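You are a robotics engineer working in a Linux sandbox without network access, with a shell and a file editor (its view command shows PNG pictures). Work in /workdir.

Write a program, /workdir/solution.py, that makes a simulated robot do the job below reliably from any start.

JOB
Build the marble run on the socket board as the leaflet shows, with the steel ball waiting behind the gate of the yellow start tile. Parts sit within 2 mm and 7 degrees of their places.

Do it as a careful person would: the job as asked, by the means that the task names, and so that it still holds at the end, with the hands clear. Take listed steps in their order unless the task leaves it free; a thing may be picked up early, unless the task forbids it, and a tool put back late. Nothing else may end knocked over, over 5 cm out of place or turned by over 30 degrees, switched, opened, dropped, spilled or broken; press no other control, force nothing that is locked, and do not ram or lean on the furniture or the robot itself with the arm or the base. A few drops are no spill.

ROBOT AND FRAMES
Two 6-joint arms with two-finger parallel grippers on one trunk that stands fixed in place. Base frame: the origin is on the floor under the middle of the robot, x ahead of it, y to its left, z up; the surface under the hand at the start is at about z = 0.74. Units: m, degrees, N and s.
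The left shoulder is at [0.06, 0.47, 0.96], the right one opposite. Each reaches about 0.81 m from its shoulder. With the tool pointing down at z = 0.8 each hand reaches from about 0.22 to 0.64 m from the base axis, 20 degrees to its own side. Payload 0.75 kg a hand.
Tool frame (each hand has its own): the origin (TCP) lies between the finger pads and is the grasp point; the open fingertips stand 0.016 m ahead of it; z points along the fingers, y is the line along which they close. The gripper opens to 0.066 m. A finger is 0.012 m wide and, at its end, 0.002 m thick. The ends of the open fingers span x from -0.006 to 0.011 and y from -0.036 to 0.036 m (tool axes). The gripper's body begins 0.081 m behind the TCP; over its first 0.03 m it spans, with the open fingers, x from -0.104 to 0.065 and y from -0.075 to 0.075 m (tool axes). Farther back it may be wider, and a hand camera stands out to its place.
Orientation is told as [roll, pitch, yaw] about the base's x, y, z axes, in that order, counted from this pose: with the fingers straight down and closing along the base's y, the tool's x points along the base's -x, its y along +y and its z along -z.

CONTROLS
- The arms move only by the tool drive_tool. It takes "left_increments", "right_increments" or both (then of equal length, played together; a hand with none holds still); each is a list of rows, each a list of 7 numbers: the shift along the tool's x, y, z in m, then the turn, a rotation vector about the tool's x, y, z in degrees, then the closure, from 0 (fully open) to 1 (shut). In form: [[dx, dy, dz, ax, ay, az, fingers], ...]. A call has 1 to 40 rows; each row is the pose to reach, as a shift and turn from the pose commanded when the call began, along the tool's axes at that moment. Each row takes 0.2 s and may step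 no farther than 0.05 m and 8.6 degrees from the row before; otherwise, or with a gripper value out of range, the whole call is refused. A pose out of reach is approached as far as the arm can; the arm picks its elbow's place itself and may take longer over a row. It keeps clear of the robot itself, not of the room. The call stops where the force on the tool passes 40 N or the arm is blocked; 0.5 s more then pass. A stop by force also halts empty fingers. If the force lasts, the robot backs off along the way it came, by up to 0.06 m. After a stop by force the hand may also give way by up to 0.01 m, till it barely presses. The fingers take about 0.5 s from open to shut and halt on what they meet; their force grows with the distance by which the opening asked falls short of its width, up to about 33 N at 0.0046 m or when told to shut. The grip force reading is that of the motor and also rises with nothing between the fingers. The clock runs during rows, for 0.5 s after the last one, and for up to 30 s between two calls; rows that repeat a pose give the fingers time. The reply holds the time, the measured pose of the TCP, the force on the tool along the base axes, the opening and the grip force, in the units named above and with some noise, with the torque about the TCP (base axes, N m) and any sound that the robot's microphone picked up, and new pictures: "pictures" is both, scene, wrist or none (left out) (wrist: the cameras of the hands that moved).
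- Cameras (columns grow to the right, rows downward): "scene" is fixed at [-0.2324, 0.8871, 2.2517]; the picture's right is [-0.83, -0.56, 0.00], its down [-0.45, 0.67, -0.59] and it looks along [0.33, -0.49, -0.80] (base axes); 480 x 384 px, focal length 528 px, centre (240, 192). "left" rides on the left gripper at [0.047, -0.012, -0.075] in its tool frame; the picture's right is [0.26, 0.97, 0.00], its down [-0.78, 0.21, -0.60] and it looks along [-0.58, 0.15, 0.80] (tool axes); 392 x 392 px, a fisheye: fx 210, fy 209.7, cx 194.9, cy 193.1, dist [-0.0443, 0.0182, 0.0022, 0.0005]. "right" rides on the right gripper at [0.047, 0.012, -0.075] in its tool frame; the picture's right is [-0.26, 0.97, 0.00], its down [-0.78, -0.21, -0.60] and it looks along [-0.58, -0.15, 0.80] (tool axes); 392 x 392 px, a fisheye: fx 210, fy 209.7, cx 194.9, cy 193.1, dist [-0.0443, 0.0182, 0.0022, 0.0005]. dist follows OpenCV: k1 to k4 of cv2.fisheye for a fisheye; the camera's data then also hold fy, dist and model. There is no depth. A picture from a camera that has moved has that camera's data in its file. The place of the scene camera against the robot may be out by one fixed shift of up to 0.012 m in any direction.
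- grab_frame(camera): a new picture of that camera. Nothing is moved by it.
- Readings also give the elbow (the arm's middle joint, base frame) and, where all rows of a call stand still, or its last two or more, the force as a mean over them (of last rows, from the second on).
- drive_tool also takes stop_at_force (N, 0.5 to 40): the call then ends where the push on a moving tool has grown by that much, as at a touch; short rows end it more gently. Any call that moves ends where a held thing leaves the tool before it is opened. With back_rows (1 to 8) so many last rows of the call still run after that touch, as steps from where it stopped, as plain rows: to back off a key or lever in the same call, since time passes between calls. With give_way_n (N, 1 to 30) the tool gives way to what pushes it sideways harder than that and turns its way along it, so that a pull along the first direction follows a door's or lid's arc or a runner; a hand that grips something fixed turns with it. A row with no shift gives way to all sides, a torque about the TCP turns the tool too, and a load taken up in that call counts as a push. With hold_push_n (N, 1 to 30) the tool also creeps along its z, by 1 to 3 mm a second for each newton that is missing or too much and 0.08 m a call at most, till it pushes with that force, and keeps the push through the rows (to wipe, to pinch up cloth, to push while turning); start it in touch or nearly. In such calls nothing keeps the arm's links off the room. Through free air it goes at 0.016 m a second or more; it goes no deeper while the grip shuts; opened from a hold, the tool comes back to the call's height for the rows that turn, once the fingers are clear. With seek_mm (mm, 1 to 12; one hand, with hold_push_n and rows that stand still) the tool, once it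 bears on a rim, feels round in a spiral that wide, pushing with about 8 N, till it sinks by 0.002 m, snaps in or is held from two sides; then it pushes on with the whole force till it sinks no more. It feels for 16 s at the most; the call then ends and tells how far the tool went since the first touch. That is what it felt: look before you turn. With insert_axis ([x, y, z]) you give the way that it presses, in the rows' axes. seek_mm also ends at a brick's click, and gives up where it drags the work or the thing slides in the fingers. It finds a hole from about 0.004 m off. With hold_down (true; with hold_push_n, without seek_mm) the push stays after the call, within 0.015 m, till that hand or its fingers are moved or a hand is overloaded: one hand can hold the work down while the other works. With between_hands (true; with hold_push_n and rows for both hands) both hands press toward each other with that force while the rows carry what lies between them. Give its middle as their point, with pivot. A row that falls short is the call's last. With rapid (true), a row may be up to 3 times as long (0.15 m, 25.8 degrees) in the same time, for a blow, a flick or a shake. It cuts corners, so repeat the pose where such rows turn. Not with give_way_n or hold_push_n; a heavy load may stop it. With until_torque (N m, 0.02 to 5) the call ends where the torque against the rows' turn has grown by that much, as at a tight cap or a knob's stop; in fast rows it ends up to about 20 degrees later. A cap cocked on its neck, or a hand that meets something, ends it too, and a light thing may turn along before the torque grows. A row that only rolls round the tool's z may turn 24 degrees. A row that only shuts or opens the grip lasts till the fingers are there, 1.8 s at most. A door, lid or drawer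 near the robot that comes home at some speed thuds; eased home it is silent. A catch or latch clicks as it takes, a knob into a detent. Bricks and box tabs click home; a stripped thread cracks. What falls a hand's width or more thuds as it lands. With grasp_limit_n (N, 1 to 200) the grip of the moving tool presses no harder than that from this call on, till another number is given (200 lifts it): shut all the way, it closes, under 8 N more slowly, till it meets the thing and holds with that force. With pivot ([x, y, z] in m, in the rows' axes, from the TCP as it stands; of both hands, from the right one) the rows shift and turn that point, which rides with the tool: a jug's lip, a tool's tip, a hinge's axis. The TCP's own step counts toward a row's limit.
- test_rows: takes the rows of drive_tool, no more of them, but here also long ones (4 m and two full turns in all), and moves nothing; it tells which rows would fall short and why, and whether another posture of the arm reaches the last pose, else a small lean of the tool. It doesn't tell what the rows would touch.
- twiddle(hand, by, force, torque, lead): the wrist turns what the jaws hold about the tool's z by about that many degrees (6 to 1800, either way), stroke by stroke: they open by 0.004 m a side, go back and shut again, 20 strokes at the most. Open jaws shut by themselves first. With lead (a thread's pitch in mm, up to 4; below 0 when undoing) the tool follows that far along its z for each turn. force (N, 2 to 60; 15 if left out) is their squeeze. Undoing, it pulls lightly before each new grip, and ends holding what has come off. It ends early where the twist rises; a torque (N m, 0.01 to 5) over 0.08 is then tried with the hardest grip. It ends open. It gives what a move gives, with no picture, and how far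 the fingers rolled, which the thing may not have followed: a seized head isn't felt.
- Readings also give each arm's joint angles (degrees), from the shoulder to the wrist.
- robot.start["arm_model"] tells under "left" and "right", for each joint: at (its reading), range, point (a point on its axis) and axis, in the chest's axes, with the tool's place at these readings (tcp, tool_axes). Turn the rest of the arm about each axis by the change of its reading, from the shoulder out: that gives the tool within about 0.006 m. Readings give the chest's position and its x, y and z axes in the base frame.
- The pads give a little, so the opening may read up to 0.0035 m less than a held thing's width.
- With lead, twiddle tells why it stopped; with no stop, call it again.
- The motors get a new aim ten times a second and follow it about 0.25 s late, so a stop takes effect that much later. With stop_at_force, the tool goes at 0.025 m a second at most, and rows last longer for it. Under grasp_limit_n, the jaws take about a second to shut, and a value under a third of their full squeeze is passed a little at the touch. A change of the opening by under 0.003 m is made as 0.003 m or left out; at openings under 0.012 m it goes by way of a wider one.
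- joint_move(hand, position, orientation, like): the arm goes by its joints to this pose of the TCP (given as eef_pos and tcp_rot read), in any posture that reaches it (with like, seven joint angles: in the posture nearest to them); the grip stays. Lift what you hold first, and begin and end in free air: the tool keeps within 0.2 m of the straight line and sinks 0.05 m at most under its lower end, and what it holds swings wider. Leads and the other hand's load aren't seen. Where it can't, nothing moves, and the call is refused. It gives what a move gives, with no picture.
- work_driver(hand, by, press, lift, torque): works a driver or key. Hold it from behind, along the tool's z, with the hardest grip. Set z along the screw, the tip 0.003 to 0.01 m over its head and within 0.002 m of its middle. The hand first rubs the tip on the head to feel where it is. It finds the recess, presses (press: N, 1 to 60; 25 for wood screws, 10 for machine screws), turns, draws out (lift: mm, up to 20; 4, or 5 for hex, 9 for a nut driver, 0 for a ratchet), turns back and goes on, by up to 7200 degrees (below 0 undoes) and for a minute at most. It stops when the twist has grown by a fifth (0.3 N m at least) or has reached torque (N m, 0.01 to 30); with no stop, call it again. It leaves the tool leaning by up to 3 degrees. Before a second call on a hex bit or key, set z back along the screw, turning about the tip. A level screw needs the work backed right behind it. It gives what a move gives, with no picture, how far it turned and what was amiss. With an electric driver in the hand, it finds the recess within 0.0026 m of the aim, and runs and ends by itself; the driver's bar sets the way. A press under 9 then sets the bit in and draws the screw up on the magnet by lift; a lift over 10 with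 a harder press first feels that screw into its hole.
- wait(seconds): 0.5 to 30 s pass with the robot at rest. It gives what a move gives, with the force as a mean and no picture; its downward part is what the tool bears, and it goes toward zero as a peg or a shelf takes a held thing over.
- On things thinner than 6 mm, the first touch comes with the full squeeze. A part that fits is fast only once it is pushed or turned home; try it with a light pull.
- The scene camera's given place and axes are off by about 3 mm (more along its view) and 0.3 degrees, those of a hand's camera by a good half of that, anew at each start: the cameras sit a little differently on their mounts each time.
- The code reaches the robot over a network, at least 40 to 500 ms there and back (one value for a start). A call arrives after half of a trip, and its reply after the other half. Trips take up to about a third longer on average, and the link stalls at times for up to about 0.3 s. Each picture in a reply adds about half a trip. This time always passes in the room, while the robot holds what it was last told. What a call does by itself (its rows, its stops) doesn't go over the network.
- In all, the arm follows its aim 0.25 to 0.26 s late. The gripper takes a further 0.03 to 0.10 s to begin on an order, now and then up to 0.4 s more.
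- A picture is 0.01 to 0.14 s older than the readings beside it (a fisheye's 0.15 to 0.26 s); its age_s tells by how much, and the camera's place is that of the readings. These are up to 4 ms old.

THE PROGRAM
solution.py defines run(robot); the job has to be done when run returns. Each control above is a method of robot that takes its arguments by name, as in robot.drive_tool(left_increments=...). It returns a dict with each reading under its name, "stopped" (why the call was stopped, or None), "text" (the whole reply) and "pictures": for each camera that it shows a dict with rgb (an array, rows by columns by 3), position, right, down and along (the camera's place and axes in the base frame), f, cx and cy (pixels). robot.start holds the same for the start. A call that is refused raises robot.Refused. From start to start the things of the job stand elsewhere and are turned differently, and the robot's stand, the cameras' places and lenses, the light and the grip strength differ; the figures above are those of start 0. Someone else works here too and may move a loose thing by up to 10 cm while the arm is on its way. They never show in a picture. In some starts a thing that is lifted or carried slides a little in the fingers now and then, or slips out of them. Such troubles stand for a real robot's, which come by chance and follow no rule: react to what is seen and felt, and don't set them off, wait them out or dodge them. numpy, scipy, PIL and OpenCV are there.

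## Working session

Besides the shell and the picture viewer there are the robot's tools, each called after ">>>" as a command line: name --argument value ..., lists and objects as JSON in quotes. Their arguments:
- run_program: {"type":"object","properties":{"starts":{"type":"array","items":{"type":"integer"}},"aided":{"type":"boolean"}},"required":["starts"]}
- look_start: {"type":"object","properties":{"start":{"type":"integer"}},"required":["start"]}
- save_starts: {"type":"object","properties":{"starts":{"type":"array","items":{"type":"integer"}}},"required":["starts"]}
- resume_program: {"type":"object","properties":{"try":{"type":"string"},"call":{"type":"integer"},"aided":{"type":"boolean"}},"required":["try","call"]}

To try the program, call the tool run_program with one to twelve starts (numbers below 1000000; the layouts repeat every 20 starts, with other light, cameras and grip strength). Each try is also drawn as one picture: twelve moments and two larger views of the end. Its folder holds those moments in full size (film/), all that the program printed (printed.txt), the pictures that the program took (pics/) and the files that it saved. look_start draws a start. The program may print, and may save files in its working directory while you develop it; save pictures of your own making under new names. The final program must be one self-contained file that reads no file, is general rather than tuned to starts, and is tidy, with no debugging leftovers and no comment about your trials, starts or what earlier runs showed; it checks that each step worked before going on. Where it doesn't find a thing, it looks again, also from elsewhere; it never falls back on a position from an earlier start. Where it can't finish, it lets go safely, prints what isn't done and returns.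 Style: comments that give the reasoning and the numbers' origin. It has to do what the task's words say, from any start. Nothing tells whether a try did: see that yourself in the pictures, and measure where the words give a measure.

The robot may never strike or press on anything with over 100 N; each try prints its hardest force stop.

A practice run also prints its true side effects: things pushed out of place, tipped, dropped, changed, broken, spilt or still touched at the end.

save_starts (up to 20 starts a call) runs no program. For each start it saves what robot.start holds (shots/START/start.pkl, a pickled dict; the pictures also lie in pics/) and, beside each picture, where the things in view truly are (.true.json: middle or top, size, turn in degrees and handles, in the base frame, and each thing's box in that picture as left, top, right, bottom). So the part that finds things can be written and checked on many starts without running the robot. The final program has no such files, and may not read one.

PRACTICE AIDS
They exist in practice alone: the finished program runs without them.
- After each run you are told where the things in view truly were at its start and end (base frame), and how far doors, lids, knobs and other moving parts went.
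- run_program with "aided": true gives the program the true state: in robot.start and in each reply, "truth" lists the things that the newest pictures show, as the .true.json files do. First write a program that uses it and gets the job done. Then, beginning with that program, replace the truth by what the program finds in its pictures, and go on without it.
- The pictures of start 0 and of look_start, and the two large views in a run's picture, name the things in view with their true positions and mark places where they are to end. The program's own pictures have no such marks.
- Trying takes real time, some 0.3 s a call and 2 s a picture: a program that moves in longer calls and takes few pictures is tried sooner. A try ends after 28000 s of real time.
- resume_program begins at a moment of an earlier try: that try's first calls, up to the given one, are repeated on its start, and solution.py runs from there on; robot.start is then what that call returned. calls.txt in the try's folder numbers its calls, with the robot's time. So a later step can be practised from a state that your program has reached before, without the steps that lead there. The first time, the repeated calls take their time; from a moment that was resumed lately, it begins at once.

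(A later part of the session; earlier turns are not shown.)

```bash
cd /workdir && cat src/10_geometry.py src/20_linkage.py src/30_pictures.py src/35_hand.py
```

```text
import copy
import itertools
from collections import Counter, namedtuple

import cv2
import numpy as np
from scipy.spatial.transform import Rotation

MM = 1e-3
DEG = np.pi / 180
inv = np.linalg.inv
norm = np.linalg.norm


class Trouble(Exception):
    """A step did not work out; the text says which."""

    repeats = 4   # after the same one so often, the step is given up


class NotFound(Trouble):
    repeats = 2   # each search takes in the whole table


# --------------------------------------------------------------------------
# Poses: 4 x 4 matrices, in metres and radians
# --------------------------------------------------------------------------

def frame(rotation=np.eye(3), position=(0, 0, 0)):
    pose = np.eye(4)
    pose[:3, :3] = rotation
    pose[:3, 3] = position
    return pose


def shift(x=0.0, y=0.0, z=0.0):
    return frame(position=(x, y, z))


def turn(axis, angle):
    """A turn about the axis "x", "y" or "z"."""
    i, j = {"x": (1, 2), "y": (2, 0), "z": (0, 1)}[axis]
    pose = np.eye(4)
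    pose[i, i] = pose[j, j] = np.cos(angle)
    pose[j, i] = np.sin(angle)
    pose[i, j] = -pose[j, i]
    return pose


def level(x, y, z, yaw=0.0):
    return shift(x, y, z) @ turn("z", yaw)


def carry(pose, points):
    """Points given in a pose's own axes, in the axes that the pose is given in; for one pose or many."""
    origin = pose[:3, 3] if pose.ndim == 2 else pose[:, None, :3, 3]
    return np.asarray(points) @ np.swapaxes(pose[..., :3, :3], -1, -2) + origin


def from_step(step):
    """Six numbers (shift, rotation vector) as a pose; for one step or many."""
    pose = np.zeros(step.shape[:-1] + (4, 4))
    pose[..., :3, :3] = Rotation.from_rotvec(step[..., 3:]).as_matrix()
    pose[..., :3, 3], pose[..., 3, 3] = step[..., :3], 1
    return pose


def to_step(pose):
    return np.r_[pose[:3, 3], Rotation.from_matrix(pose[:3, :3]).as_rotvec()]


def between(start, end, share):
    step = to_step(inv(start) @ end)
    return start @ from_step(share * step)


def wrap(angle, period=2 * np.pi):
    return (angle + period / 2) % period - period / 2


def yaw_of(pose):
    return np.arctan2(pose[1, 0] - pose[0, 1], pose[0, 0] + pose[1, 1])


def lean_of(pose):
    return np.arccos(np.clip(pose[2, 2], -1, 1))


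def apart(a, b):
    """The distance between two poses, seen from above."""
    return norm(a[:2, 3] - b[:2, 3])


def angle_between(a, b):
    """The turn from one pose to another, or to each of many."""
    return np.arccos(np.clip(((a[:3, :3] * b[..., :3, :3]).sum((-1, -2)) - 1) / 2, -1, 1))


def ramp(values, zero, one):
    return np.clip((values - zero) / (one - zero), 0, 1)


def unit(vectors):
    return vectors / np.maximum(norm(vectors, axis=-1, keepdims=True), 1e-12)


# --------------------------------------------------------------------------
# The arms' linkage (lengths and ranges from robot.start["arm_model"])
# --------------------------------------------------------------------------

SIDE = {"left": 1, "right": -1}
UPPER_ARM = np.array([0.06, 0.0, 0.3])
FOREARM = 0.3
WRIST_TO_TCP = 0.1998
DOWN = frame(np.diag([-1.0, 1.0, -1.0]))   # the tool at roll = pitch = yaw = 0

# The joints are kept well inside their ranges.  With the elbow straighter than
# 40 degrees its friction reads as 40 N and stops the call, and with the wrist
# straighter than 15 degrees the rows fall short.
JOINT_LOW = np.array([-120, -40, 40, -150, 15, -168]) * DEG
JOINT_HIGH = np.array([120, 68, 150, 150, 115, 168]) * DEG


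def shoulder(side):
    return np.array([0.06, 0.47 * SIDE[side], 0.96])


def chain(side, q):
    """The TCP's pose at the joint angles q, and a point and the axis of each joint."""
    links = (None, None, UPPER_ARM, (0, 0, FOREARM), None, None)
    pose = shift(*shoulder(side))
    points, axes = [], []
    for link, axis, angle in zip(links, "zyyzyz", q):
        if link is not None:
            pose = pose @ shift(*link)
        pose = pose @ turn(axis, angle)
        points.append(pose[:3, 3])
        axes.append(pose[:3, "xyz".index(axis)])
    return pose @ shift(z=WRIST_TO_TCP), np.array(points), np.array(axes)


def jacobian(side, q):
    """How the TCP shifts and turns (base axes) with each joint."""
    pose, points, axes = chain(side, q)
    return np.r_[np.cross(axes, pose[:3, 3] - points).T, axes.T]


def joints_for(side, pose):
    """The inverse of chain for one pose or many, elbow up; beyond the reach it gives a straight elbow."""
    x, y, z = (pose[..., :3, 3] - pose[..., :3, 2] * WRIST_TO_TCP - shoulder(side)).T
    upper, crook = norm(UPPER_ARM), np.arctan2(UPPER_ARM[0], UPPER_ARM[2])
    bend = np.arccos(np.clip((x * x + y * y + z * z - upper ** 2 - FOREARM ** 2) / (2 * upper * FOREARM), -1, 1))
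    q1 = np.arctan2(y, x)
    q2 = np.arctan2(np.hypot(x, y), z) - crook - np.arctan2(FOREARM * np.sin(bend), upper + FOREARM * np.cos(bend))
    q3 = bend + crook
    rest = Rotation.from_euler("zy", -np.array([q1, q2 + q3]).T).as_matrix() @ pose[..., :3, :3]
    return np.array([q1, q2, q3, np.arctan2(rest[..., 1, 2], rest[..., 0, 2]),
                     np.arccos(np.clip(rest[..., 2, 2], -1, 1)), np.arctan2(rest[..., 2, 1], -rest[..., 2, 0])]).T


def joint_room(q):
    """How far each joint is from the nearer of its limits; below 0 if beyond it."""
    return np.minimum(q - JOINT_LOW, JOINT_HIGH - q)


def weight_torques(side, q):
    """The links' weight on each joint, in N m; rough masses do, as their effect is fitted."""
    pose, points, axes = chain(side, q)
    masses = (((points[0] + points[2]) / 2, 0.8, 1), ((points[2] + points[3]) / 2, 0.8, 2),
              (points[3] + 0.09 * pose[:3, 2], 0.9, 5))
    torques = np.zeros(6)
    for centre, mass, last in masses:
        lever = centre - points[:last + 1]
        torques[:last + 1] += 9.81 * mass * (lever[:, 0] * axes[:last + 1, 1] - lever[:, 1] * axes[:last + 1, 0])
    return torques


def read_pose(side, reply):
    rotation = Rotation.from_euler("xyz", reply[side + "_tcp_rot"], degrees=True).as_matrix()
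    return frame(rotation @ DOWN[:3, :3], reply[side + "_eef_pos"])


def read_joints(side, reply):
    """The joint angles, sharpened by the TCP's reading: their 0.1 degree is 1 mm at the hand."""
    s = -SIDE[side]
    q = np.array(reply[side + "_joint angles"])[[0, 1, 3, 4, 5, 6]] * DEG * [s, 1, 1, s, 1, s]
    read, own = read_pose(side, reply), chain(side, q)[0]
    miss = np.r_[(read - own)[:3, 3], to_step(read @ inv(own))[3:]]
    rounding = np.repeat([0.1 * MM, 0.05 * DEG], 3)
    rows = jacobian(side, q) / rounding[:, None]
    return q + np.linalg.solve(rows.T @ rows + np.eye(6) / (0.06 * DEG) ** 2, rows.T @ (miss / rounding))


class Linkage:
    """Where the hand truly is at given motor readings.

    The faults are an offset of each joint, the give of joints 2 to 5 per N m of
    weight, and a small shift and turn of the hand on the wrist.
    """

    SPREAD = np.r_[[2 * DEG] * 6, [0.6 * DEG] * 4, [0.7 * MM] * 3, [0.15 * DEG] * 3]

    def __init__(self, side, faults=np.zeros(16)):
        self.side = side
        self.faults = faults
        self.hand = from_step(faults[10:])

    def bend(self, q):
        return self.faults[:6] + np.r_[0, self.faults[6:10], 0] * weight_torques(self.side, q)

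    def tool(self, q):
        return chain(self.side, q + self.bend(q))[0] @ self.hand

    def solve(self, pose):
        """The readings at which the tool is truly at this pose."""
        true = joints_for(self.side, pose @ inv(self.hand))
        return true - self.bend(true - self.bend(true))


# --------------------------------------------------------------------------
# Pictures, and fitting a thing's edges to them
# --------------------------------------------------------------------------

def plan_grid(reach, cell):
    ticks = np.arange(-round(reach / cell), round(reach / cell) + 1) * cell
    return np.meshgrid(ticks, ticks)


class Shot:
    """A hand camera's picture, the camera's true pose (eye) and the pixels that the hand leaves free."""

    def __init__(self, picture, eye=np.eye(4)):
        self.rgb = np.asarray(picture["rgb"], np.float32)
        self.focal = np.array([picture["f"], picture["fy"]])
        self.centre = np.array([picture["cx"], picture["cy"]])
        self.dist = np.r_[np.asarray(picture["dist"])[::-1], 1.0]
        self.eye = eye
        self.free = np.zeros(self.rgb.shape[:2], np.uint8)
        # The fisheye's circle ends at about 225 px.
        cv2.circle(self.free, tuple(int(c) for c in self.centre), 216, 1, -1)
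        self.free[:4] = self.free[-4:] = self.free[:, :4] = self.free[:, -4:] = 0
        self.blocks = []

    def behind(self, solids):
        """The same shot, with more upright cylinders in the way."""
        shot = copy.copy(self)
        shot.blocks = self.blocks + list(solids)
        return shot

    def blurred(self, pixels):
        shot = copy.copy(self)
        shot.rgb = cv2.GaussianBlur(self.rgb, (0, 0), pixels)
        return shot

    def pixels(self, points):
        seen = (points - self.eye[:3, 3]) @ self.eye[:3, :3]
        radius = np.maximum(np.hypot(seen[..., 0], seen[..., 1]), 1e-12)
        angle = np.minimum(np.arctan2(radius, seen[..., 2]), 1.5)
        scale = angle * np.polyval(self.dist, angle ** 2) / radius
        return seen[..., :2] * scale[..., None] * self.focal + self.centre

    def along_sight(self, pose, height):
        """A pose, slid along the line of sight to another height."""
        sight = (pose - self.eye)[:3, 3]
        return shift(*sight * (height - pose[2, 3]) / sight[2]) @ pose

    def sample(self, pixels, image=None, how=cv2.INTER_LINEAR):
        image = self.rgb if image is None else image
        flat = np.asarray(pixels, np.float32).reshape(-1, pixels.shape[-2], 2)
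        return cv2.remap(image, flat, None, how).reshape(pixels.shape[:-1] + image.shape[2:])

    def shows(self, points):
        """Which points are hidden neither by the hand nor by an upright cylinder in blocks."""
        shown = self.sample(self.pixels(points), self.free, cv2.INTER_NEAREST) > 0
        x, y, z = np.moveaxis(points, -1, 0)
        eye_x, eye_y, eye_z = self.eye[:3, 3]
        slope_x, slope_y = (eye_x - x) / np.maximum(eye_z - z, 1e-6), (eye_y - y) / np.maximum(eye_z - z, 1e-6)
        steep = 1 / np.maximum(slope_x ** 2 + slope_y ** 2, 1e-9)
        for (middle_x, middle_y), radius, low, high in self.blocks:
            # Up the line of sight to where it passes nearest to the cylinder's axis.
            rise = ((middle_x - x) * slope_x + (middle_y - y) * slope_y) * steep
            rise = np.minimum(np.maximum(rise, np.maximum(low - z, 0)), high - z)
            shown &= (rise < 0) | (np.hypot(x + slope_x * rise - middle_x, y + slope_y * rise - middle_y) > radius)
        return shown

    def plan(self, pose, reach, cell):
        """The square of the plane z = 0 of a pose, seen straight on (rows along its y): colours, shown, points."""
        x, y = plan_grid(reach, cell)
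        points = carry(pose, np.dstack([x, y, 0 * x]))
        return self.sample(self.pixels(points)), self.shows(points), points


class Edges:
    """Points on a thing's edges in its own axes.

    Each has the edge's direction, a direction across it, and the weights of red,
    green and blue in what grows across it (all 0: any change of colour will do).
    """

    def __init__(self, points, along, across, grows):
        self.points = np.asarray(points, float)
        self.along, self.across, self.grows = (
            np.broadcast_to(np.asarray(a, float), self.points.shape) for a in (along, across, grows))

    def fields(self):
        return self.points, self.along, self.across, self.grows

    def __add__(self, other):
        return Edges(*map(np.concatenate, zip(self.fields(), other.fields())))

    def __getitem__(self, chosen):
        return Edges(*(field[chosen] for field in self.fields()))

    def at(self, pose):
        rotation = pose[:3, :3].T
        return Edges(carry(pose, self.points), self.along @ rotation, self.across @ rotation, self.grows)


ANY = np.zeros(3)
BRIGHT = np.ones(3) / 3
RED, GREEN, BLUE = np.eye(3)


def joined(pieces):
    pieces = list(pieces)
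    return sum(pieces[1:], pieces[0])


def line(start, end, across, grows, count):
    start, end = np.array(start, float), np.array(end, float)
    share = (np.arange(count)[:, None] + 0.5) / count
    return Edges(start + (end - start) * share, unit(end - start), across, grows)


def arc(radius, z, grows, count, first=0.0, last=360.0, middle=(0.0, 0.0)):
    """Part of a level circle, between two angles in degrees; across is outward."""
    angle = (first + (np.arange(count) + 0.5) * (last - first) / count) * DEG
    out = np.c_[np.cos(angle), np.sin(angle), 0 * angle]
    return Edges(out * radius + [*middle, z], np.c_[-out[:, 1], out[:, 0], 0 * angle], out, grows)


def hexagon(apothem, z, grows, count):
    """The straight part of a hexagon's sides, two of which face along x."""
    side = line((apothem, -0.45 * apothem, z), (apothem, 0.45 * apothem, z), (1, 0, 0), grows, count)
    return joined(side.at(turn("z", k * 60 * DEG)) for k in range(6))


def edge_strength(change, grows):
    """How well changes of colour across edges (..., edges, 3) agree with what is to grow there."""
    return np.where(grows.any(-1), (change * grows).sum(-1), norm(change, axis=-1) / np.sqrt(3))


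def match_scores(shot, poses, edges, blur=1.0, full=12.0):
    """For each of many poses, the share of the shown edges that have a step of `full` grey levels."""
    poses = np.asarray(poses)
    image = cv2.GaussianBlur(shot.rgb, (0, 0), 0.7 * blur)
    step = 1.2 * blur * norm(poses[0, :3, 3] - shot.eye[:3, 3]) / shot.focal[0] * edges.across
    near, far = carry(poses, edges.points - step), carry(poses, edges.points + step)
    change = shot.sample(shot.pixels(far), image) - shot.sample(shot.pixels(near), image)
    shown = shot.shows(near) & shot.shows(far)
    strength = np.tanh(edge_strength(change, edges.grows) / full)
    return (strength * shown).sum(1) / np.maximum(shown.sum(1), 0.3 * shown.shape[1])


def search(shot, guess, edges, spread):
    """The pose near a guess at which edges match best: random tries, drawn ever closer around the best so far."""
    draws = np.random.default_rng(0)
    steps = np.zeros((1, 6))
    # To save time, what other things hide is worked out for the guess alone.
    edges = edges[shot.shows(carry(guess, edges.points))]
    if len(edges.points) < 6:
        return guess
    shot = copy.copy(shot)
    shot.blocks = []
    for scale, blur, count in ((1.0, 2.0, 2000), (0.35, 1.6, 800), (0.15, 1.2, 500), (0.07, 1.0, 500)):
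        steps = np.r_[steps, draws.choice(steps, count) + scale * draws.normal(size=(count, 6))]
        scores = match_scores(shot, guess @ from_step(steps * spread), edges, blur, 25) - 0.008 * (steps ** 2).sum(1)
        steps = steps[np.argsort(-scores)[:25]]
    return guess @ from_step(steps[0] * spread)


def nearest_steps(shot, edges, span):
    """Look up to span px to both sides of each edge: the best step's pixel, the normal, the
    step's height, and +1 or -1 as the picture gets brighter or darker along the normal."""
    pixel = shot.pixels(edges.points)
    along = unit(shot.pixels(edges.points + 0.1 * MM * edges.along) - pixel)
    normal = along[:, ::-1] * [-1, 1]
    normal *= np.sign((normal * (shot.pixels(edges.points + 0.1 * MM * edges.across) - pixel)).sum(1))[:, None]
    ticks = np.arange(-span - 1.5, span + 1.51, 0.5)
    comb = pixel[:, None] + normal[:, None] * ticks[:, None]
    colour = sum(shot.sample(comb + k * along[:, None], how=cv2.INTER_CUBIC) for k in (-1, 0, 1)) / 3
    change = colour[:, 2:] - colour[:, :-2]
    slope = edge_strength((change[:, :-2] + 2 * change[:, 1:-1] + change[:, 2:]) / 4, edges.grows[:, None])
    before, here, after, ticks = slope[:, :-2], slope[:, 1:-1], slope[:, 2:], ticks[3:-3]
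    peaks = np.where((here >= before) & (here > after), here, 0)
    best = np.arange(len(pixel)), np.argmax(peaks * np.exp(-0.5 * (ticks / span) ** 2), 1)
    curve = np.minimum(before[best] - 2 * here[best] + after[best], -1e-6)
    offset = ticks[best[1]] + np.clip(0.25 * (before[best] - after[best]) / curve, -0.5, 0.5)
    return pixel + normal * offset[:, None], normal, peaks[best], np.sign(change[:, 2:-2][best].sum(-1))


class Fit(namedtuple("Fit", "pose information matched shown")):
    """A fitted pose, how firmly the picture holds its six numbers, and how many of the shown edge points match."""

    def holds(self, share, least=10):
        return self.matched >= max(least, share * self.shown)


def fit_edges(shot, pose, edges, slack, spans=(3, 2, 1.5), expected=None, faint=3.0):
    """Shift and turn a thing till its edges lie on the picture's.

    slack is how far each of the six numbers of a step from the expected pose may be
    out.  A seventh unknown takes up that bright areas grow by some tenths of a pixel.
    """
    expected = pose if expected is None else expected
    prior = 1 / np.r_[slack, 0.2] ** 2
    glow = 0.0
    for span in spans:
        own = edges[shot.shows(carry(pose, edges.points))]
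        if len(own.points) < 6:
            return Fit(pose, np.zeros((6, 6)), 0, 0)
        found, normal, height, rises = nearest_steps(shot, own.at(pose), span)
        trust = np.clip(height / faint - 1, 0, 1)
        for round_ in range(4):
            points = carry(pose, own.points)
            pixel = shot.pixels(points)
            pull = np.stack([((shot.pixels(points + 1e-6 * axis) - pixel) * normal).sum(1) * 1e6
                             for axis in pose[:3, :3].T], 1)
            rows = np.c_[pull, np.cross(own.points, pull), -rises]
            miss = ((found - pixel) * normal).sum(1) - glow * rows[:, 6]
            # Neighbouring points err together, so each counts as good to 0.4 px only.
            weight = trust / (1 + (miss / max(0.6, span / (1 + round_))) ** 2) ** 2 / 0.4 ** 2
            information = rows.T @ (rows * weight[:, None])
            step = np.linalg.solve(information + np.diag(prior), rows.T @ (weight * miss)
                                   - prior * np.r_[to_step(inv(expected) @ pose), glow])
            pose, glow = pose @ from_step(step[:6]), glow + step[6]
    information = information[:6, :6] - np.outer(information[:6, 6], information[6, :6]) / (information[6, 6] + prior[6])
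    return Fit(pose, information, int(((np.abs(miss) < 0.8) & (height > faint)).sum()), len(miss))


def slack(across, up, lean, yaw):
    """A fit's slack from mm across, mm up, degrees of lean and degrees of yaw."""
    return np.array([across * MM, across * MM, up * MM, lean * DEG, lean * DEG, yaw * DEG])


# --------------------------------------------------------------------------
# The hand as its own camera sees it
# --------------------------------------------------------------------------

FULL_GAP = 0.066
PINCH = shift(3.6 * MM, 0, 16.3 * MM)   # midway between the fingertips' edges, where the toed-in fingers grip


def tool_pose(position, heading, tilt=0.0, roll=0.0):
    """The tool with its camera behind it as seen along heading, and its fingers tilted that way."""
    return level(*position, heading) @ turn("x", roll) @ turn("y", -tilt) @ DOWN


def drawn_back(tool, height):
    """The tool raised within the plane of its fingers, so that they slide past what lies between them."""
    way = np.array([0, 0, 1]) - tool[2, 1] * tool[:3, 1]
    return shift(*way * height / way[2]) @ tool


def nominal_mount(side):
    """The camera in the tool's axes, as the robot's description gives it."""
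    s = SIDE[side]
    axes = np.array([[0.26 * s, 0.97, 0.0], [-0.78, 0.21 * s, -0.6], [-0.58, 0.15 * s, 0.8]]).T
    return frame(Rotation.from_matrix(axes).as_matrix(), (0.047, -0.012 * s, -0.075))


def finger_corners(gap, s):
    """One finger's outline, measured in hand pictures: the near and the far corner of its
    tip, a point up its far edge and one up its back (s is the sign of its y)."""
    corners = np.array([(8.8, 0.1, 16.8), (-1.6, 0.1, 16.8), (-23.1, 5.8, -45), (16.7, 19.6, -25)]) * MM
    return (corners + (0, gap / 2, 0)) * (1, s, 1)


def hand_points(gap):
    """Points on the outside of the fingers and of the gripper's body."""
    points = []
    for s in (-1, 1):
        near, far, up, back = finger_corners(gap, s)
        outer = np.array([0, s, 0]) * MM
        for tip, root in ((near + 2 * outer, back), (far + 2 * outer, up + 20 * outer), (near, back - 16 * outer), (far, up)):
            points += [tip + share * (root - tip) for share in (0, 0.12, 0.3, 0.6, 1)]
    body = itertools.product(np.linspace(-104, 65, 7), np.linspace(-75, 75, 7))
    return np.array(points + [np.array([x, y, -81]) * MM for x, y in body if x in (-104, 65) or abs(y) == 75])


def finger_edges(gap):
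    pieces = []
    for s in (-1, 1):
        near, far, up, back = finger_corners(gap, s)
        pieces += [line(near + 0.15 * (far - near), far + 0.15 * (near - far), (0, -s, 0), BRIGHT, 6),
                   line(far + 0.03 * (up - far), up, (0, -s, 0), BRIGHT, 14),
                   line(near + 0.05 * (back - near), back, (1, 0, 0.3), BRIGHT, 14)]
    return joined(pieces)


def find_mount(side, pictures, gap):
    """The camera's true place on the hand, from the fingers' outline.

    The brightest of several pictures at each pixel shows the black fingers on a light ground.
    """
    shot = Shot({**pictures[0], "rgb": np.max([p["rgb"] for p in pictures], 0)}, nominal_mount(side))
    edges = finger_edges(gap)
    # The cameras are off by about 1 mm across their view and 2 mm along it.
    steps = itertools.product(np.arange(-4, 4.1, 0.5), np.arange(-4, 4.1, 0.5), np.arange(-7, 7.1, 1))
    tries = [shift(*shot.eye[:3, :3] @ step * MM) for step in np.array(list(steps))]
    first = tries[np.argmax(match_scores(shot, tries, edges, full=60))]
    fit = fit_edges(shot, first, edges, slack(3, 3, 0.2, 0.2), expected=np.eye(4), faint=8)
    if not fit.holds(0.7):
        raise Trouble(f"the {side} camera does not show its fingers clearly")
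    return inv(fit.pose) @ shot.eye


def mask_hand(shot, tool, gap):
    """Strike the fingers, their knuckles and the palm out of a shot's free pixels."""
    hidden = np.zeros_like(shot.free)
    for s in (-1, 1):
        near, far, up, back = finger_corners(gap, s)
        knuckle = [back + np.array([x, s * y, z]) * MM for x, y, z in ((6, 4, -6), (10, 25, -15), (-20, 60, -45))]
        corners = np.array([near, back, *knuckle, far + 1.4 * (up - far), far, near])
        outline = np.concatenate([np.linspace(a, b, 8) for a, b in zip(corners, corners[1:])])
        cv2.fillPoly(hidden, [np.int32(np.round(shot.pixels(carry(tool, outline))))], 1)
    hidden[340:] = 1
    shot.free[cv2.dilate(hidden, np.ones((5, 5), np.uint8)) > 0] = 0
```

```bash
cd /workdir && cat src/40_board.py src/45_parts.py
```

```text
# --------------------------------------------------------------------------
# The board, which also serves to calibrate the arms
# --------------------------------------------------------------------------

TABLE_Z = 0.74
BOARD_HEIGHT = 0.016
BOARD_Z = TABLE_Z + BOARD_HEIGHT
PITCH = 0.060
ROW = PITCH * np.sqrt(3) / 2

# Board axes: the origin on its top in the middle, x along the rows, y from the row of six to the row of four.
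SOCKETS = np.array([(x * PITCH, y * ROW, 0) for y, count in ((-1, 6), (0, 5), (1, 4))
                    for x in np.arange(count) - (count - 1) / 2])
CORNERS = SOCKETS[[0, 11, 14, 5]]
BOARD_MARGIN = 0.0357   # from a corner socket's middle to the rounded outline

# The white print has much more blue in it than the tan sockets or the wooden table.
SOCKET_EDGES = joined(hexagon(15 * MM, 0, BLUE, 5).at(shift(*socket)) for socket in SOCKETS)


def board_stencil(cell, yaw):
    """A filter that answers to the board's pattern: dark sockets in a white field, and no white around it."""
    x, y = plan_grid(0.23, cell)
    points = carry(turn("z", -yaw), np.dstack([x, y, 0 * x]))
    distance = norm(points[:, :, None] - SOCKETS, axis=-1).min(-1)
    zones = (distance < 0.014, (distance > 0.019) & (distance < 0.032), (distance > 0.042) & (distance < 0.062))
    return np.float32(sum(w * zone / zone.sum() for w, zone in zip((-0.7, 1.0, -0.3), zones)))


def search_board(shot, built=()):
    """Fit the board, knowing nothing but its height and the (kind, pose) of what is built on it; None if it isn't seen."""
    cell = 0.005
    ahead = shot.eye[:3, 3] + 0.1 * shot.eye[:3, 2]
    colours, shown, points = shot.plan(shift(ahead[0], ahead[1], BOARD_Z), 0.5, cell)
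    if not shown.any():
        return None
    dark, light = np.percentile(colours[shown][:, 2], [40, 96])
    white = np.float32(np.where(shown, np.clip((colours[..., 2] - dark) / (light - dark + 1), 0, 1) - 0.5, 0))
    guesses = []
    for yaw in np.arange(0, 360, 5) * DEG:
        answer = cv2.filter2D(white, -1, board_stencil(cell, yaw), borderType=cv2.BORDER_CONSTANT)
        for _ in range(2):
            row, column = np.unravel_index(np.argmax(answer), answer.shape)
            guesses.append((answer[row, column], level(*points[row, column], yaw)))
            cv2.circle(answer, (int(column), int(row)), 8, -1.0, -1)
    # A guess that is one socket out, or turned round, also answers well; the true one explains the most edges.
    guesses.sort(key=lambda guess: -guess[0])
    fits = [fit_edges(shot.behind(solid for kind, pose in built for solid in kind.solids(board @ pose)), board,
                      SOCKET_EDGES, slack(30, 15, 5, 5), (8, 6, 4, 3, 2, 1.5)) for _, board in guesses[:12]]
    # The leaflet's drawings of the board fit as well as the board does, but they stand upright.
    # Later on, parts that have gone astray may hide some sockets.
    fits = [fit for fit in fits if lean_of(fit.pose) < 20 * DEG and fit.holds(*((0.77, 180) if built else (0.9, 270)))]
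    return max(fits, key=lambda fit: 2 * fit.matched - fit.shown, default=None)


class Calibration:
    """Both arms' faults and the board's place, fitted to the pictures that show the board."""

    Sighting = namedtuple("Sighting", "side q board_in_tool weight")

    def __init__(self):
        self.reset()

    def reset(self):
        self.linkage = {side: Linkage(side) for side in SIDE}
        self.place = None     # x, y, z and yaw of the board
        self.sightings = []

    @property
    def board(self):
        return level(*self.place)

    def add(self, side, q, fit):
        if self.place is None:
            self.place = np.r_[fit.pose[:3, 3], yaw_of(fit.pose)]
        # Beside the picture's own doubt, the readings leave 0.2 mm and 0.05 degrees open at the hand.
        lever = inv(fit.pose) @ self.linkage[side].tool(q)
        spread = np.eye(6)
        spread[:3, 3:] = np.cross(lever[:3, 3], np.eye(3)).T
        doubt = inv(fit.information + 1e-3 * np.eye(6)) + spread @ np.diag(slack(0.2, 0.2, 0.05, 0.05) ** 2) @ spread.T
        self.sightings.append(self.Sighting(side, q, inv(lever), np.linalg.cholesky(inv(doubt)).T))
        for _ in range(3):
            self.improve()

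    @staticmethod
    def misses(sighting, values):
        """A sighting's six errors in standard deviations, given its arm's faults and the board's place."""
        board = Linkage(sighting.side, values[:16]).tool(sighting.q) @ sighting.board_in_tool
        return sighting.weight @ to_step(inv(board) @ level(*values[16:]))

    def worst_miss(self):
        return max(norm(self.misses(s, np.r_[self.linkage[s.side].faults, self.place])) for s in self.sightings)

    def improve(self):
        values = np.r_[self.linkage["left"].faults, self.linkage["right"].faults, self.place]
        usual = np.r_[np.zeros(32), self.place[:2], BOARD_Z, self.place[3]]
        prior = 1 / np.r_[Linkage.SPREAD, Linkage.SPREAD, 1, 1, 2 * MM, 1] ** 2
        normal, pull = np.diag(prior), prior * (usual - values)
        for sighting in self.sightings:
            first = 16 * list(SIDE).index(sighting.side)
            own = np.r_[first:first + 16, 32:36]
            miss = self.misses(sighting, values[own])
            rows = np.array([miss - self.misses(sighting, values[own] + 1e-6 * e) for e in np.eye(20)]).T * 1e6
            normal[np.ix_(own, own)] += rows.T @ rows
            pull[own] += rows.T @ miss
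        values = values + np.linalg.solve(normal, pull)
        self.linkage = {side: Linkage(side, values[16 * k:16 * k + 16]) for k, side in enumerate(SIDE)}
        self.place = values[32:]


# --------------------------------------------------------------------------
# The parts.  Sizes are in mm here, fitted to hand pictures from several sides.
# --------------------------------------------------------------------------

STOREY = 10 * MM    # the body of a riser or tile
PEG = 3 * MM        # the hexagonal peg under it, and the depth of a socket

Solid = namedtuple("Solid", "middle radius low high")   # an upright cylinder


def mm_line(start, end, count, across=(0, 1, 0), grows=ANY):
    return line(np.array(start) * MM, np.array(end) * MM, across, grows, count)


def mm_arc(radius, z, count, first=0.0, last=360.0, middle=(0, 0), grows=ANY):
    return arc(radius * MM, z * MM, grows, count, first, last, np.array(middle) * MM)


def grip_pose(heading, tilt, depth, offset=0.0):
    """The tool with the lower corner of its 10.4 mm wide fingertips this far under the origin (degrees and mm).

    With an offset, the tool is shifted along its x.
    """
    lean = np.sin(tilt * DEG)
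    beyond = (depth - 5.2 * abs(lean) - offset * lean) / np.cos(tilt * DEG)
    return tool_pose((0, 0, 0), heading * DEG, tilt * DEG) @ shift(offset * MM, 0, beyond * MM) @ inv(PINCH)


class Kind:
    """What a sort of part looks like, and how it can be held."""

    name = ""
    period = 2 * np.pi   # after this turn it looks and fits the same
    stands = 0.0         # its origin's height over a flat top that it lies on
    sinks = PEG          # how much lower it can lie on the board, in a socket
    sought_at = ()       # its origin's heights over the table: as it is laid out and, if that looks different, fallen
    face = 0.0           # the height, over its origin, of what is seen from above
    width = 0.0          # between the fingers
    opening = FULL_GAP   # of the fingers as they come and go
    cylinders = ()       # x, y, radius, bottom and top of the cylinders that it is made of
    cell = 2 * MM        # of the plan in which it is sought
    stencil_yaws = (0.0,)
    freedom = np.ones(6)   # which of the six numbers of its pose a picture tells
    blur = 0.0           # evens out glints before its edges are fitted
    contrast = 0.3       # the least difference of its tint between it and its surroundings
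    distinct = -1, -1    # the same for each of its pairs of zones by itself, off the board and on it
    sure = 0.8           # the least share of its edges that match where it is found anew
    likely = 0.68        # the same, where it is expected
    drop = 2.5 * MM      # how far over its seat it is let go
    guided = PEG         # below this height over its seat it can touch the seat's sides
    within = slack(0.5, 1.5, 1.5, 1)   # how well it is lined up before that
    play = slack(1.5, 1.5, 2, 5)       # how far from its seat it may be seen when it sits there

    def __init__(self):
        poses, awkwardness = zip(*self.list_grips())
        self.grips, self.awkwardness = np.array(poses), np.array(awkwardness)
        self.edge_count = len(self.edges(np.array([0, 0, 0.1])).points)   # as seen from above
        self.size = max(np.hypot(x, y) + radius for x, y, radius, _, _ in self.cylinders)
        # Points around its underside, to keep it off things while it is carried.
        self.hull = np.concatenate([mm_arc(radius, -self.stands / MM, int(radius / 2) + 1, middle=(x, y)).points
                                    for x, y, radius, _, _ in self.cylinders])

    def list_grips(self):
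        """Yield each pose of the tool in the part's axes, with a cost for how awkward it is."""
        raise NotImplementedError

    def tint(self, rgb):
        """How much each cell of a plan has of the part's look, from 0 to 1; steel is grey, and unlike the ground around it."""
        ground = np.float32(cv2.medianBlur(np.uint8(np.clip(rgb, 0, 255)), 45))
        blueness, usual = (colours[..., 2] / (colours[..., 0] + 5) for colours in (rgb, ground))
        # On the brown table it may be as bright as the ground, and shows by its hue alone.
        on_wood = ramp(blueness - usual, 0.08, 0.3) * (usual < 0.65)
        unlike = ramp(norm(rgb - ground, axis=-1), 20, 110) * ramp(blueness, 0.65, 0.8)
        return np.maximum(unlike, on_wood) * ramp(blueness, 1.7, 1.4)

    def zones(self, x, y):
        """Pairs of zones around its origin (x and y in mm): the first has that look, the second has not."""
        raise NotImplementedError

    def outline(self, eye):
        """The edges that fix its place, for a camera at this point of its own axes."""
        raise NotImplementedError

    def edges(self, eye):
        """All of its edges."""
        return self.outline(eye)

    def looks(self):
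        """Itself, and what else it may look like."""
        return [self]

    def solids(self, pose):
        for x, y, radius, low, high in np.array(self.cylinders) * MM:
            middle = carry(pose, (x, y, 0))
            yield Solid(middle[:2], radius, middle[2] + low, middle[2] + high)

    def seatings(self):
        """Each way to let it go over a seat, in the seat's axes, with a cost."""
        return [(turn("z", yaw), 0.0) for yaw in np.arange(0, 2 * np.pi - 1e-6, self.period)]

    def fills(self, gap):
        """Whether fingers shut to this gap hold it; the pads give up to 3.5 mm."""
        return -4.5 * MM < gap - self.width < 2 * MM

    def leans(self, pose):
        """Whether it truly leans when it is seen at a pose; a slight lean is more likely the picture's."""
        return lean_of(pose) > 4 * DEG

    def sits(self, miss):
        """Whether it is in its place when seen this step off it: a peg that has missed lies 3 mm high, or leans by 5 degrees."""
        return norm(miss[:2]) < 2.5 * MM and abs(miss[2]) < 1.8 * MM and norm(miss[3:5]) < 2.5 * DEG and abs(miss[5]) < 12 * DEG

    def turned_like(self, seat, pose):
        """Of the ways to sit on a seat, the one nearest to a pose."""
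        yaw = yaw_of(inv(seat) @ pose)
        return seat @ turn("z", yaw - wrap(yaw, self.period))


class Disc(Kind):
    """A riser or tile; its origin is the middle of the face that it stands on, above its peg."""

    radius = 29.5
    stands = PEG
    sought_at = (7 * MM,)
    face = STOREY
    contrast = 0.2
    ports = ()       # directions of its pockets, in degrees
    rim = None       # the top edge of its wall
    inner = None     # the edges that fix its turn

    def __init__(self):
        self.width = 2 * self.radius * MM
        self.cylinders = ((0, 0, self.radius - 0.3, 0, 9.5),) + self.cylinders
        super().__init__()

    def list_grips(self):
        for heading, tilt in itertools.product(range(0, 360, 5), range(0, 46, 5)):
            # A finger is 10 degrees wide to each side at the rim, and a pocket 13.
            if all(abs(wrap(heading + 90 - port, 180)) >= 30 for port in self.ports):
                # The fingertips' middle is 4 to 5.5 mm up its wall, so that their lower corner stays clear.
                pose = shift(z=(4 + 2 * np.sin(tilt * DEG)) * MM) @ tool_pose((0, 0, 0), heading * DEG, tilt * DEG)
                # Beyond 30 degrees the camera sees its top at a very flat angle.
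                yield pose @ inv(PINCH), (tilt / 25) ** 2 + (tilt / 30) ** 6

    def zones(self, x, y):
        distance = np.hypot(x, y) - self.radius
        return [(distance < -3, (distance > 4) & (distance < 10))]

    def edges(self, eye):
        return self.outline(eye) + self.inner


class Riser(Disc):
    name = "teal riser"
    radius = 22.5
    period = 60 * DEG
    rim = mm_arc(22.35, 10, 36, grows=-RED)
    inner = hexagon(14.95 * MM, STOREY, GREEN, 5)
    within = slack(0.5, 1.5, 1.5, 1.3)

    def tint(self, rgb):
        return ramp(1 - rgb[..., 0] / (rgb[..., 1:].min(-1) + 5), 0.15, 0.35)

    def outline(self, eye):
        """Both edges of the white ring, which reaches 1.3 mm down the wall."""
        faces = ((eye - self.rim.points) * self.rim.across).sum(1) > 0
        outer = Edges(self.rim.points - np.outer(faces, (0, 0, 1.3 * MM)), *self.rim.fields()[1:])
        return outer + mm_arc(20.7, 10, 36, grows=RED)


def pocket_edges(port):
    """The top of the 13.6 mm wide pocket that takes a rail's end."""
    return joined(mm_line((23, y, 10), (28.3, y, 10), 3) for y in (-6.8, 6.8)).at(turn("z", port * DEG))


class Tile(Disc):
    def outline(self, eye):
        """The wall's top, and its foot where it faces the camera; neither where the two can't be told apart."""
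        sight = eye - self.rim.points
        wall = self.rim.points[:, 2] * (sight * self.rim.across).sum(1) / norm(sight, axis=1)
        foot = Edges(self.rim.points * (1, 1, 0), *self.rim.fields()[1:])
        return self.rim[(wall < 0.4 * MM) | (wall > 2.2 * MM)] + foot[wall > 2.2 * MM]


class Bend(Tile):
    name = "white bend tile"
    ports = (180, 60)
    rim = mm_arc(29.5, 10, 32, 196, 404) + mm_arc(29.5, 10, 14, 76, 164)
    inner = joined([pocket_edges(180), pocket_edges(60)]
                   + [mm_arc(36.95 + side, 10, 12, 272, 328, (-21.33, 36.95)) for side in (-6.66, 6.66)])

    def tint(self, rgb):
        return ramp(rgb.min(-1), 100, 170)


class Catch(Tile):
    name = "orange catch tile"
    ports = (180,)
    rim = mm_arc(29.5, 10, 44, -164, 164)
    inner = joined([mm_arc(19.4, 10, 28, -155, 155)] + [mm_line((-19, y, 10), (-28.3, y, 10), 7) for y in (-6.8, 6.8)])

    def tint(self, rgb):
        red, green, blue = np.moveaxis(rgb + 5, -1, 0)
        return ramp(green / red, 0.72, 0.6) * ramp(blue / red, 0.55, 0.42)


class Start(Tile):
    """Its half away from the pocket is 6 mm higher and carries the gate's button."""

    name = "yellow start tile"
    ports = (0,)
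    cylinders = ((-15, 0, 14, 0, 15.5), (-9, 17, 10, 0, 15.5), (-10, -16.7, 5.5, 0, 23.3))
    rim = mm_arc(29.5, 16, 24, 92, 268) + mm_arc(29.5, 10, 9, 16, 76) + mm_arc(29.5, 10, 9, -76, -16)
    inner = joined([pocket_edges(0), mm_arc(6.6, 16, 6, 90, 270, (-15.5, 0)), mm_arc(5.8, 23.8, 12, middle=(-10, -16.7))]
                   + [mm_line((1.75, 8 * s, 16), (1.75, 28.5 * s, 16), 6, (1, 0, 0))
                      + mm_line((-14, 6.6 * s, 16), (1, 6.6 * s, 16), 5)
                      + mm_line((8, 6 * s, 10), (21, 6.8 * s, 10), 4) for s in (-1, 1)])

    def tint(self, rgb):
        red, green, blue = np.moveaxis(rgb + 5, -1, 0)
        return ramp(green / red, 0.6, 0.72) * ramp(blue / green, 0.55, 0.4)


class Rail(Kind):
    """Two steel rods, joined near each end by a cream plate with cheeks; its origin lies between the rods."""

    period = np.pi
    stands = 3.2 * MM
    sinks = 0.0
    sought_at = (14 * MM, stands)   # on two supports
    width = 12.6 * MM
    opening = 27 * MM
    cell = 1 * MM
    stencil_yaws = np.arange(0, 180, 4) * DEG
    blur = 0.3 * MM
    distinct = 0.2, -1
    sure = 0.75
    likely = 0.6
    drop = 4 * MM
    guided = 7 * MM
    cheek_ends = (-1, 1)   # the ends whose cheeks are brighter than the ground

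    def __init__(self, name, half, holds, middle_plate=()):
        self.name, self.half, self.holds = name, half, holds
        self.plate_ends = (half - 8.3, half - 17) + middle_plate
        self.within = np.array([0.8 * MM, 0.5 * MM, 2.5 * MM, 6 * DEG, 1.5 / half, 0.5 / half])
        self.play = np.array([1.5 * MM, 1 * MM, 1.5 * MM, 2 * DEG, 1.5 / half, 1 * DEG])
        self.cylinders = tuple((x, 0, 7, -3, 2) for x in np.linspace(7 - half, half - 7, int(half / 4)))
        super().__init__()

    def list_grips(self):
        """The fingers shut level and well under the rods; rolled or shallow, they may flip it over."""
        for x, heading, tilt, depth in itertools.product(self.holds, (0, 180), range(-40, 41, 2), (6.5, 5.5, 4.5, 3.2)):
            # Tilted toward its camera, the hand looks straight down; the other way, it soon sees the far end edge on.
            cost = (tilt / (50 if tilt < 0 else 16)) ** 2 + (x / 30) ** 2 + (6.5 - depth) / 2
            yield shift(x * MM) @ grip_pose(heading, tilt, depth), cost
            # The last resort, for one that lies beyond the reach of level fingers.
            for roll in (-32, -24, -14, 14, 24, 32) * (depth == 6.5):
                yield shift(x * MM) @ turn("x", roll * DEG) @ grip_pose(heading, tilt, 9), cost + 60 + abs(roll)

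    def seatings(self):
        """Let go with one rod low and over its place, it rolls flat in the pockets; that lets the hand reach farther."""
        return [(flip @ shift(y=-np.sign(roll) * 5 * MM * (1 - np.cos(roll))) @ turn("x", roll), (roll / (16 * DEG)) ** 2)
                for flip, _ in super().seatings() for roll in np.arange(-39, 40, 3) * DEG]

    def leans(self, pose):
        """A picture tells its roll badly, but with its length level it lies flat."""
        return abs(pose[2, 0]) > np.sin(4 * DEG)

    def sits(self, miss):
        """It has about 1.2 mm of play along the pockets; an end that has missed its pocket lies 4 mm too high or more."""
        beside, above = np.abs(miss[1:3]) + np.abs(miss[[5, 4]]) * self.half * MM
        return abs(miss[0]) < 2 * MM and beside < 1.6 * MM and above < 2.3 * MM

    def zones(self, x, y):
        """Each half by itself, so that the rods have to end where they should."""
        pairs = []
        for s in (-1, 1):
            inward, rods = self.half - s * x, np.abs(np.abs(y) - 5) < 1.1
            plate = np.any([np.abs(s * x - end + 4.35) < 6.5 for end in self.plate_ends[::2]], 0)
            between = (np.abs(y) < 1.6) & ~plate
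            pairs += [(rods & (inward > 2) & (s * x > 0), between & (inward > 0) & (s * x > 0)),
                      (rods & (inward > 2) & (s * x > 0), (np.abs(np.abs(y) - 11.5) < 1.5) & (inward > 0) & (s * x > 0)),
                      (rods & (inward > 1) & (inward < 7), rods & (inward < -2.5) & (inward > -9))]
        return pairs

    def outline(self, eye):
        """The plates' ends, the cheeks' bright tops and the rods' tips; few points on the rods' sides, which mirror the room."""
        pieces = [mm_line((s * x, -2.3, -1.8), (s * x, 2.3, -1.8), 4, (1, 0, 0)) for s in (-1, 1) for x in self.plate_ends]
        for s, side in itertools.product((-1, 1), repeat=2):
            pieces.append(mm_line((side * self.half, 5 * s - 0.4, 0), (side * self.half, 5 * s + 0.4, 0), 2, (1, 0, 0)))
            y = 7.45 * s + 0.8 * side
            pieces += [mm_line((end * (self.half - 9.2), y, 2.7), (end * (self.half - 18.6), y, 2.7), 4, (0, side, 0), -BRIGHT)
                       for end in self.cheek_ends]
            # A rod's outline lies to each side of its axis, across the line of sight; cheeks hide some of the outer one.
            across = unit(np.array([0, eye[2], 5 * s * MM - eye[1]]))
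            point, length = np.array([0, 5 * s, 0]) + 1.45 * side * across, np.array([self.half - 1, 0, 0])
            rod = mm_line(point - length, point + length, int(self.half / 6), across)
            from_end = self.half - np.abs(rod.points[:, 0]) / MM
            pieces.append(rod[(side != s) | (from_end < 7) | (from_end > 21)])
        return joined(pieces)

    def looks(self):
        """Over the white board the cheeks may be darker than the ground."""
        shaded = copy.copy(self)
        shaded.cheek_ends = ()
        return [self, shaded]


class Ball(Kind):
    name = "steel ball"
    period = 10 * DEG
    stands = 6.35 * MM
    sought_at = (17 * MM,)   # on a post
    width = 12.7 * MM
    opening = 20 * MM
    cylinders = ((0, 0, 6.35, -6, 6),)
    cell = 1 * MM
    freedom = np.array([1, 1, 0.1, 0.01, 0.01, 0.01])
    contrast = 0.4
    distinct = 0.5, 0.3
    sure = 0.85
    likely = 0.55
    drop = guided = 5 * MM
    within = slack(0.8, 2, 5, 5)
    dip = 0.0            # how far under the level the edge of the ground lies that it mirrors

    def list_grips(self):
        for heading, tilt, depth in itertools.product(range(0, 360, 10), range(0, 46, 5), (2.8, 3.6)):
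            # Tilted fingers take it nearer to their lower corner, which leaves more of them beyond its middle.
            # From 4.5 mm under its middle they would meet its post, which is wider.
            pose = grip_pose(heading, tilt, depth, -2.6 * np.sin(tilt * DEG))
            yield pose, (tilt / 30) ** 2 + (3.6 - depth)

    def zones(self, x, y):
        """Its surroundings on each side by themselves, since a rail's plate has rods on two sides only."""
        distance, side = np.hypot(x, y), np.arctan2(y, x) // (60 * DEG) % 6
        return [(distance < 4.6, (distance > 7) & (distance < 11) & (side == k)) for k in range(6)]

    def outline(self, eye):
        """The horizon as the ball mirrors it: the room above is bluer than anything that the ball lies on."""
        normals = unit(unit(eye) + mm_arc(1, 0, 24).across * np.cos(self.dip) - (0, 0, np.sin(self.dip)))
        along = unit(np.roll(normals, -1, 0) - np.roll(normals, 1, 0))
        return Edges(self.stands * normals, along, np.cross(along, unit(eye)), -BLUE)

    def looks(self):
        """In a socket it mirrors the white board down to the socket's rim, 10 mm out and 6 mm down."""
        sunk = copy.copy(self)
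        sunk.dip = 31 * DEG
        return [self, sunk]

    def seatings(self):
        """Let go a little up the groove, it rolls down to the gate."""
        return [(shift(-3.5 * MM) @ way, cost) for way, cost in super().seatings()]

    def sits(self, miss):
        return norm(miss[:3]) < 4.5 * MM

    def turned_like(self, seat, pose):
        return frame(pose[:3, :3], seat[:3, 3])


RISER, BEND, CATCH, START, BALL = Riser(), Bend(), Catch(), Start(), Ball()
SHORT_RAIL = Rail("short track rail", 36.7, holds=(0,))
LONG_RAIL = Rail("long track rail", 66.7, holds=(-22, -14, 0, 14, 22), middle_plate=(3.8,))
KINDS = RISER, START, CATCH, BEND, LONG_RAIL, SHORT_RAIL, BALL   # large ones first, as they have bits like small ones


def eye_of(shot, pose):
    return carry(inv(pose), shot.eye[:3, 3])


def fits_near(shot, kind, guess, loose, axes):
    """Yield fits of a part: a disc's from the guess itself, then anything's from a search around it."""
    own = inv(axes) @ guess

    def settle(pose):
        expected = axes
        if isinstance(kind, Disc):
            outline = kind.outline(eye_of(shot, pose @ own)).at(own)
            pose = fit_edges(shot, pose, outline, np.r_[loose[:5], 0.1 * DEG], (3, 2)).pose
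            swing = round(min(3 * loose[5], kind.period / 2) / DEG)
            yaws = np.arange(-swing, swing + 1) * DEG
            turns = own @ np.array([turn("z", yaw) for yaw in yaws]) @ inv(own)
            pose = pose @ turns[np.argmax(match_scores(shot, pose @ turns, kind.inner.at(own)) - 0.01 * (yaws / loose[5]) ** 2)]
            expected = axes @ own @ turn("z", yaw_of(inv(guess) @ pose @ own)) @ inv(own)
        fit = fit_edges(shot, pose, kind.edges(eye_of(shot, pose @ own)).at(own), loose, (2.5, 2, 1.5), expected)
        return fit._replace(pose=fit.pose @ own)

    if isinstance(kind, Disc):
        yield settle(axes)
    yield settle(search(shot, axes, kind.edges(eye_of(shot, guess)).at(own), loose))


def locate(shot, kind, guess, *slacks, axes=None, wary=0.0):
    """Fit a part near a guess, with each slack in turn till the fit is good; they are in its own axes, or in those given.

    One picture tells little about the distance along the line of sight, so a later fit has to match
    5 % more of the edges than an earlier one, and a further share (wary) if it has another slack.
    """
    if kind.blur:
        shot = shot.blurred(kind.blur * shot.focal[0] / norm(eye_of(shot, guess)))
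    best, bar = None, -np.inf
    for (number, loose), look in itertools.product(enumerate(slacks), kind.looks()):
        for fit in fits_near(shot, look, guess, loose * kind.freedom, guess if axes is None else axes):
            score = fit.matched - (1 / 3 + number * wary) * fit.shown
            if score > bar:
                best, bar = fit, score + 0.05 * fit.shown
            if best.holds(0.88):
                return best
    return best


def locate_held(shot, kind, tool, held, fresh):
    """Fit a part in the fingers: it lies midway between them, but may have slid or swung in their plane."""
    pinch, guess = tool @ PINCH, tool @ held
    across = pinch[:3, 1]
    forward = unit(np.cross(across, guess[:3, 2]))
    slacks = [np.array([3 * MM, 0.25 * MM, 3 * MM, 2 * DEG, 4 * DEG, 6 * DEG])]
    if isinstance(kind, Rail):
        # The flat fingers leave a rail hardly any turn about the upright, but it may roll as they shut (fresh).
        along, slacks[0][5] = forward * np.sign(forward @ guess[:3, 0]), 0.35 * DEG
        guess[:3, :3] = np.array([along, np.cross(guess[:3, 2], along), guess[:3, 2]]).T
        slacks[0][3] = (9 if fresh else 2) * DEG
        # Its distance and slope were seen better while it lay level, so those are kept if they will do.
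        slacks.insert(0, np.array([0.25 * MM, 0.25 * MM, 0.25 * MM, 1 * DEG, 0.25 * DEG, 0.35 * DEG]))
    guess[:3, 3] -= across * (across @ (guess - pinch)[:3, 3])
    axes = frame(np.array([forward, across, np.cross(forward, across)]).T, pinch[:3, 3])
    return locate(shot, kind, guess, *slacks, axes=axes, wary=0.0 if fresh else 0.06)


def spot(shot, kind, height):
    """Poses at this height at which the picture shows the kind's look in the kind's shape, the best first."""
    ahead = shot.eye[:3, 3] + (shot.eye[2, 3] - height) * shot.eye[:3, 2] / 4
    colours, shown, points = shot.plan(shift(ahead[0], ahead[1], height + kind.face), 0.24, kind.cell)
    tint = np.float32(np.where(shown, kind.tint(colours), 0))
    x, y = plan_grid(kind.size + 15, kind.cell / MM)
    answers = []
    for yaw in kind.stencil_yaws:
        pairs = kind.zones(x * np.cos(yaw) + y * np.sin(yaw), y * np.cos(yaw) - x * np.sin(yaw))
        stencil = np.mean([inside / inside.sum() - outside / outside.sum() for inside, outside in pairs], 0)
        answers.append(cv2.filter2D(tint, -1, np.float32(stencil), borderType=cv2.BORDER_CONSTANT))
    answer, best_yaw = np.max(answers, 0), np.argmax(answers, 0)
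    while answer.max() > kind.contrast:
        row, column = np.unravel_index(np.argmax(answer), answer.shape)
        yield level(*points[row, column, :2], height, kind.stencil_yaws[best_yaw[row, column]])
        cv2.circle(answer, (int(column), int(row)), int(kind.width / kind.cell), 0.0, -1)


def stands_out(shot, kind, pose):
    """The least contrast among a kind's pairs of zones at a pose; what is hidden counts against it."""
    reach = kind.size + 30
    colours, shown, _ = shot.plan(pose @ shift(z=kind.face), reach * MM, kind.cell)
    tint = kind.tint(colours)
    return min(np.where(shown, tint, 0)[inside].mean() - np.where(shown, tint, 1)[outside].mean()
               for inside, outside in kind.zones(*plan_grid(reach, kind.cell / MM)))
```

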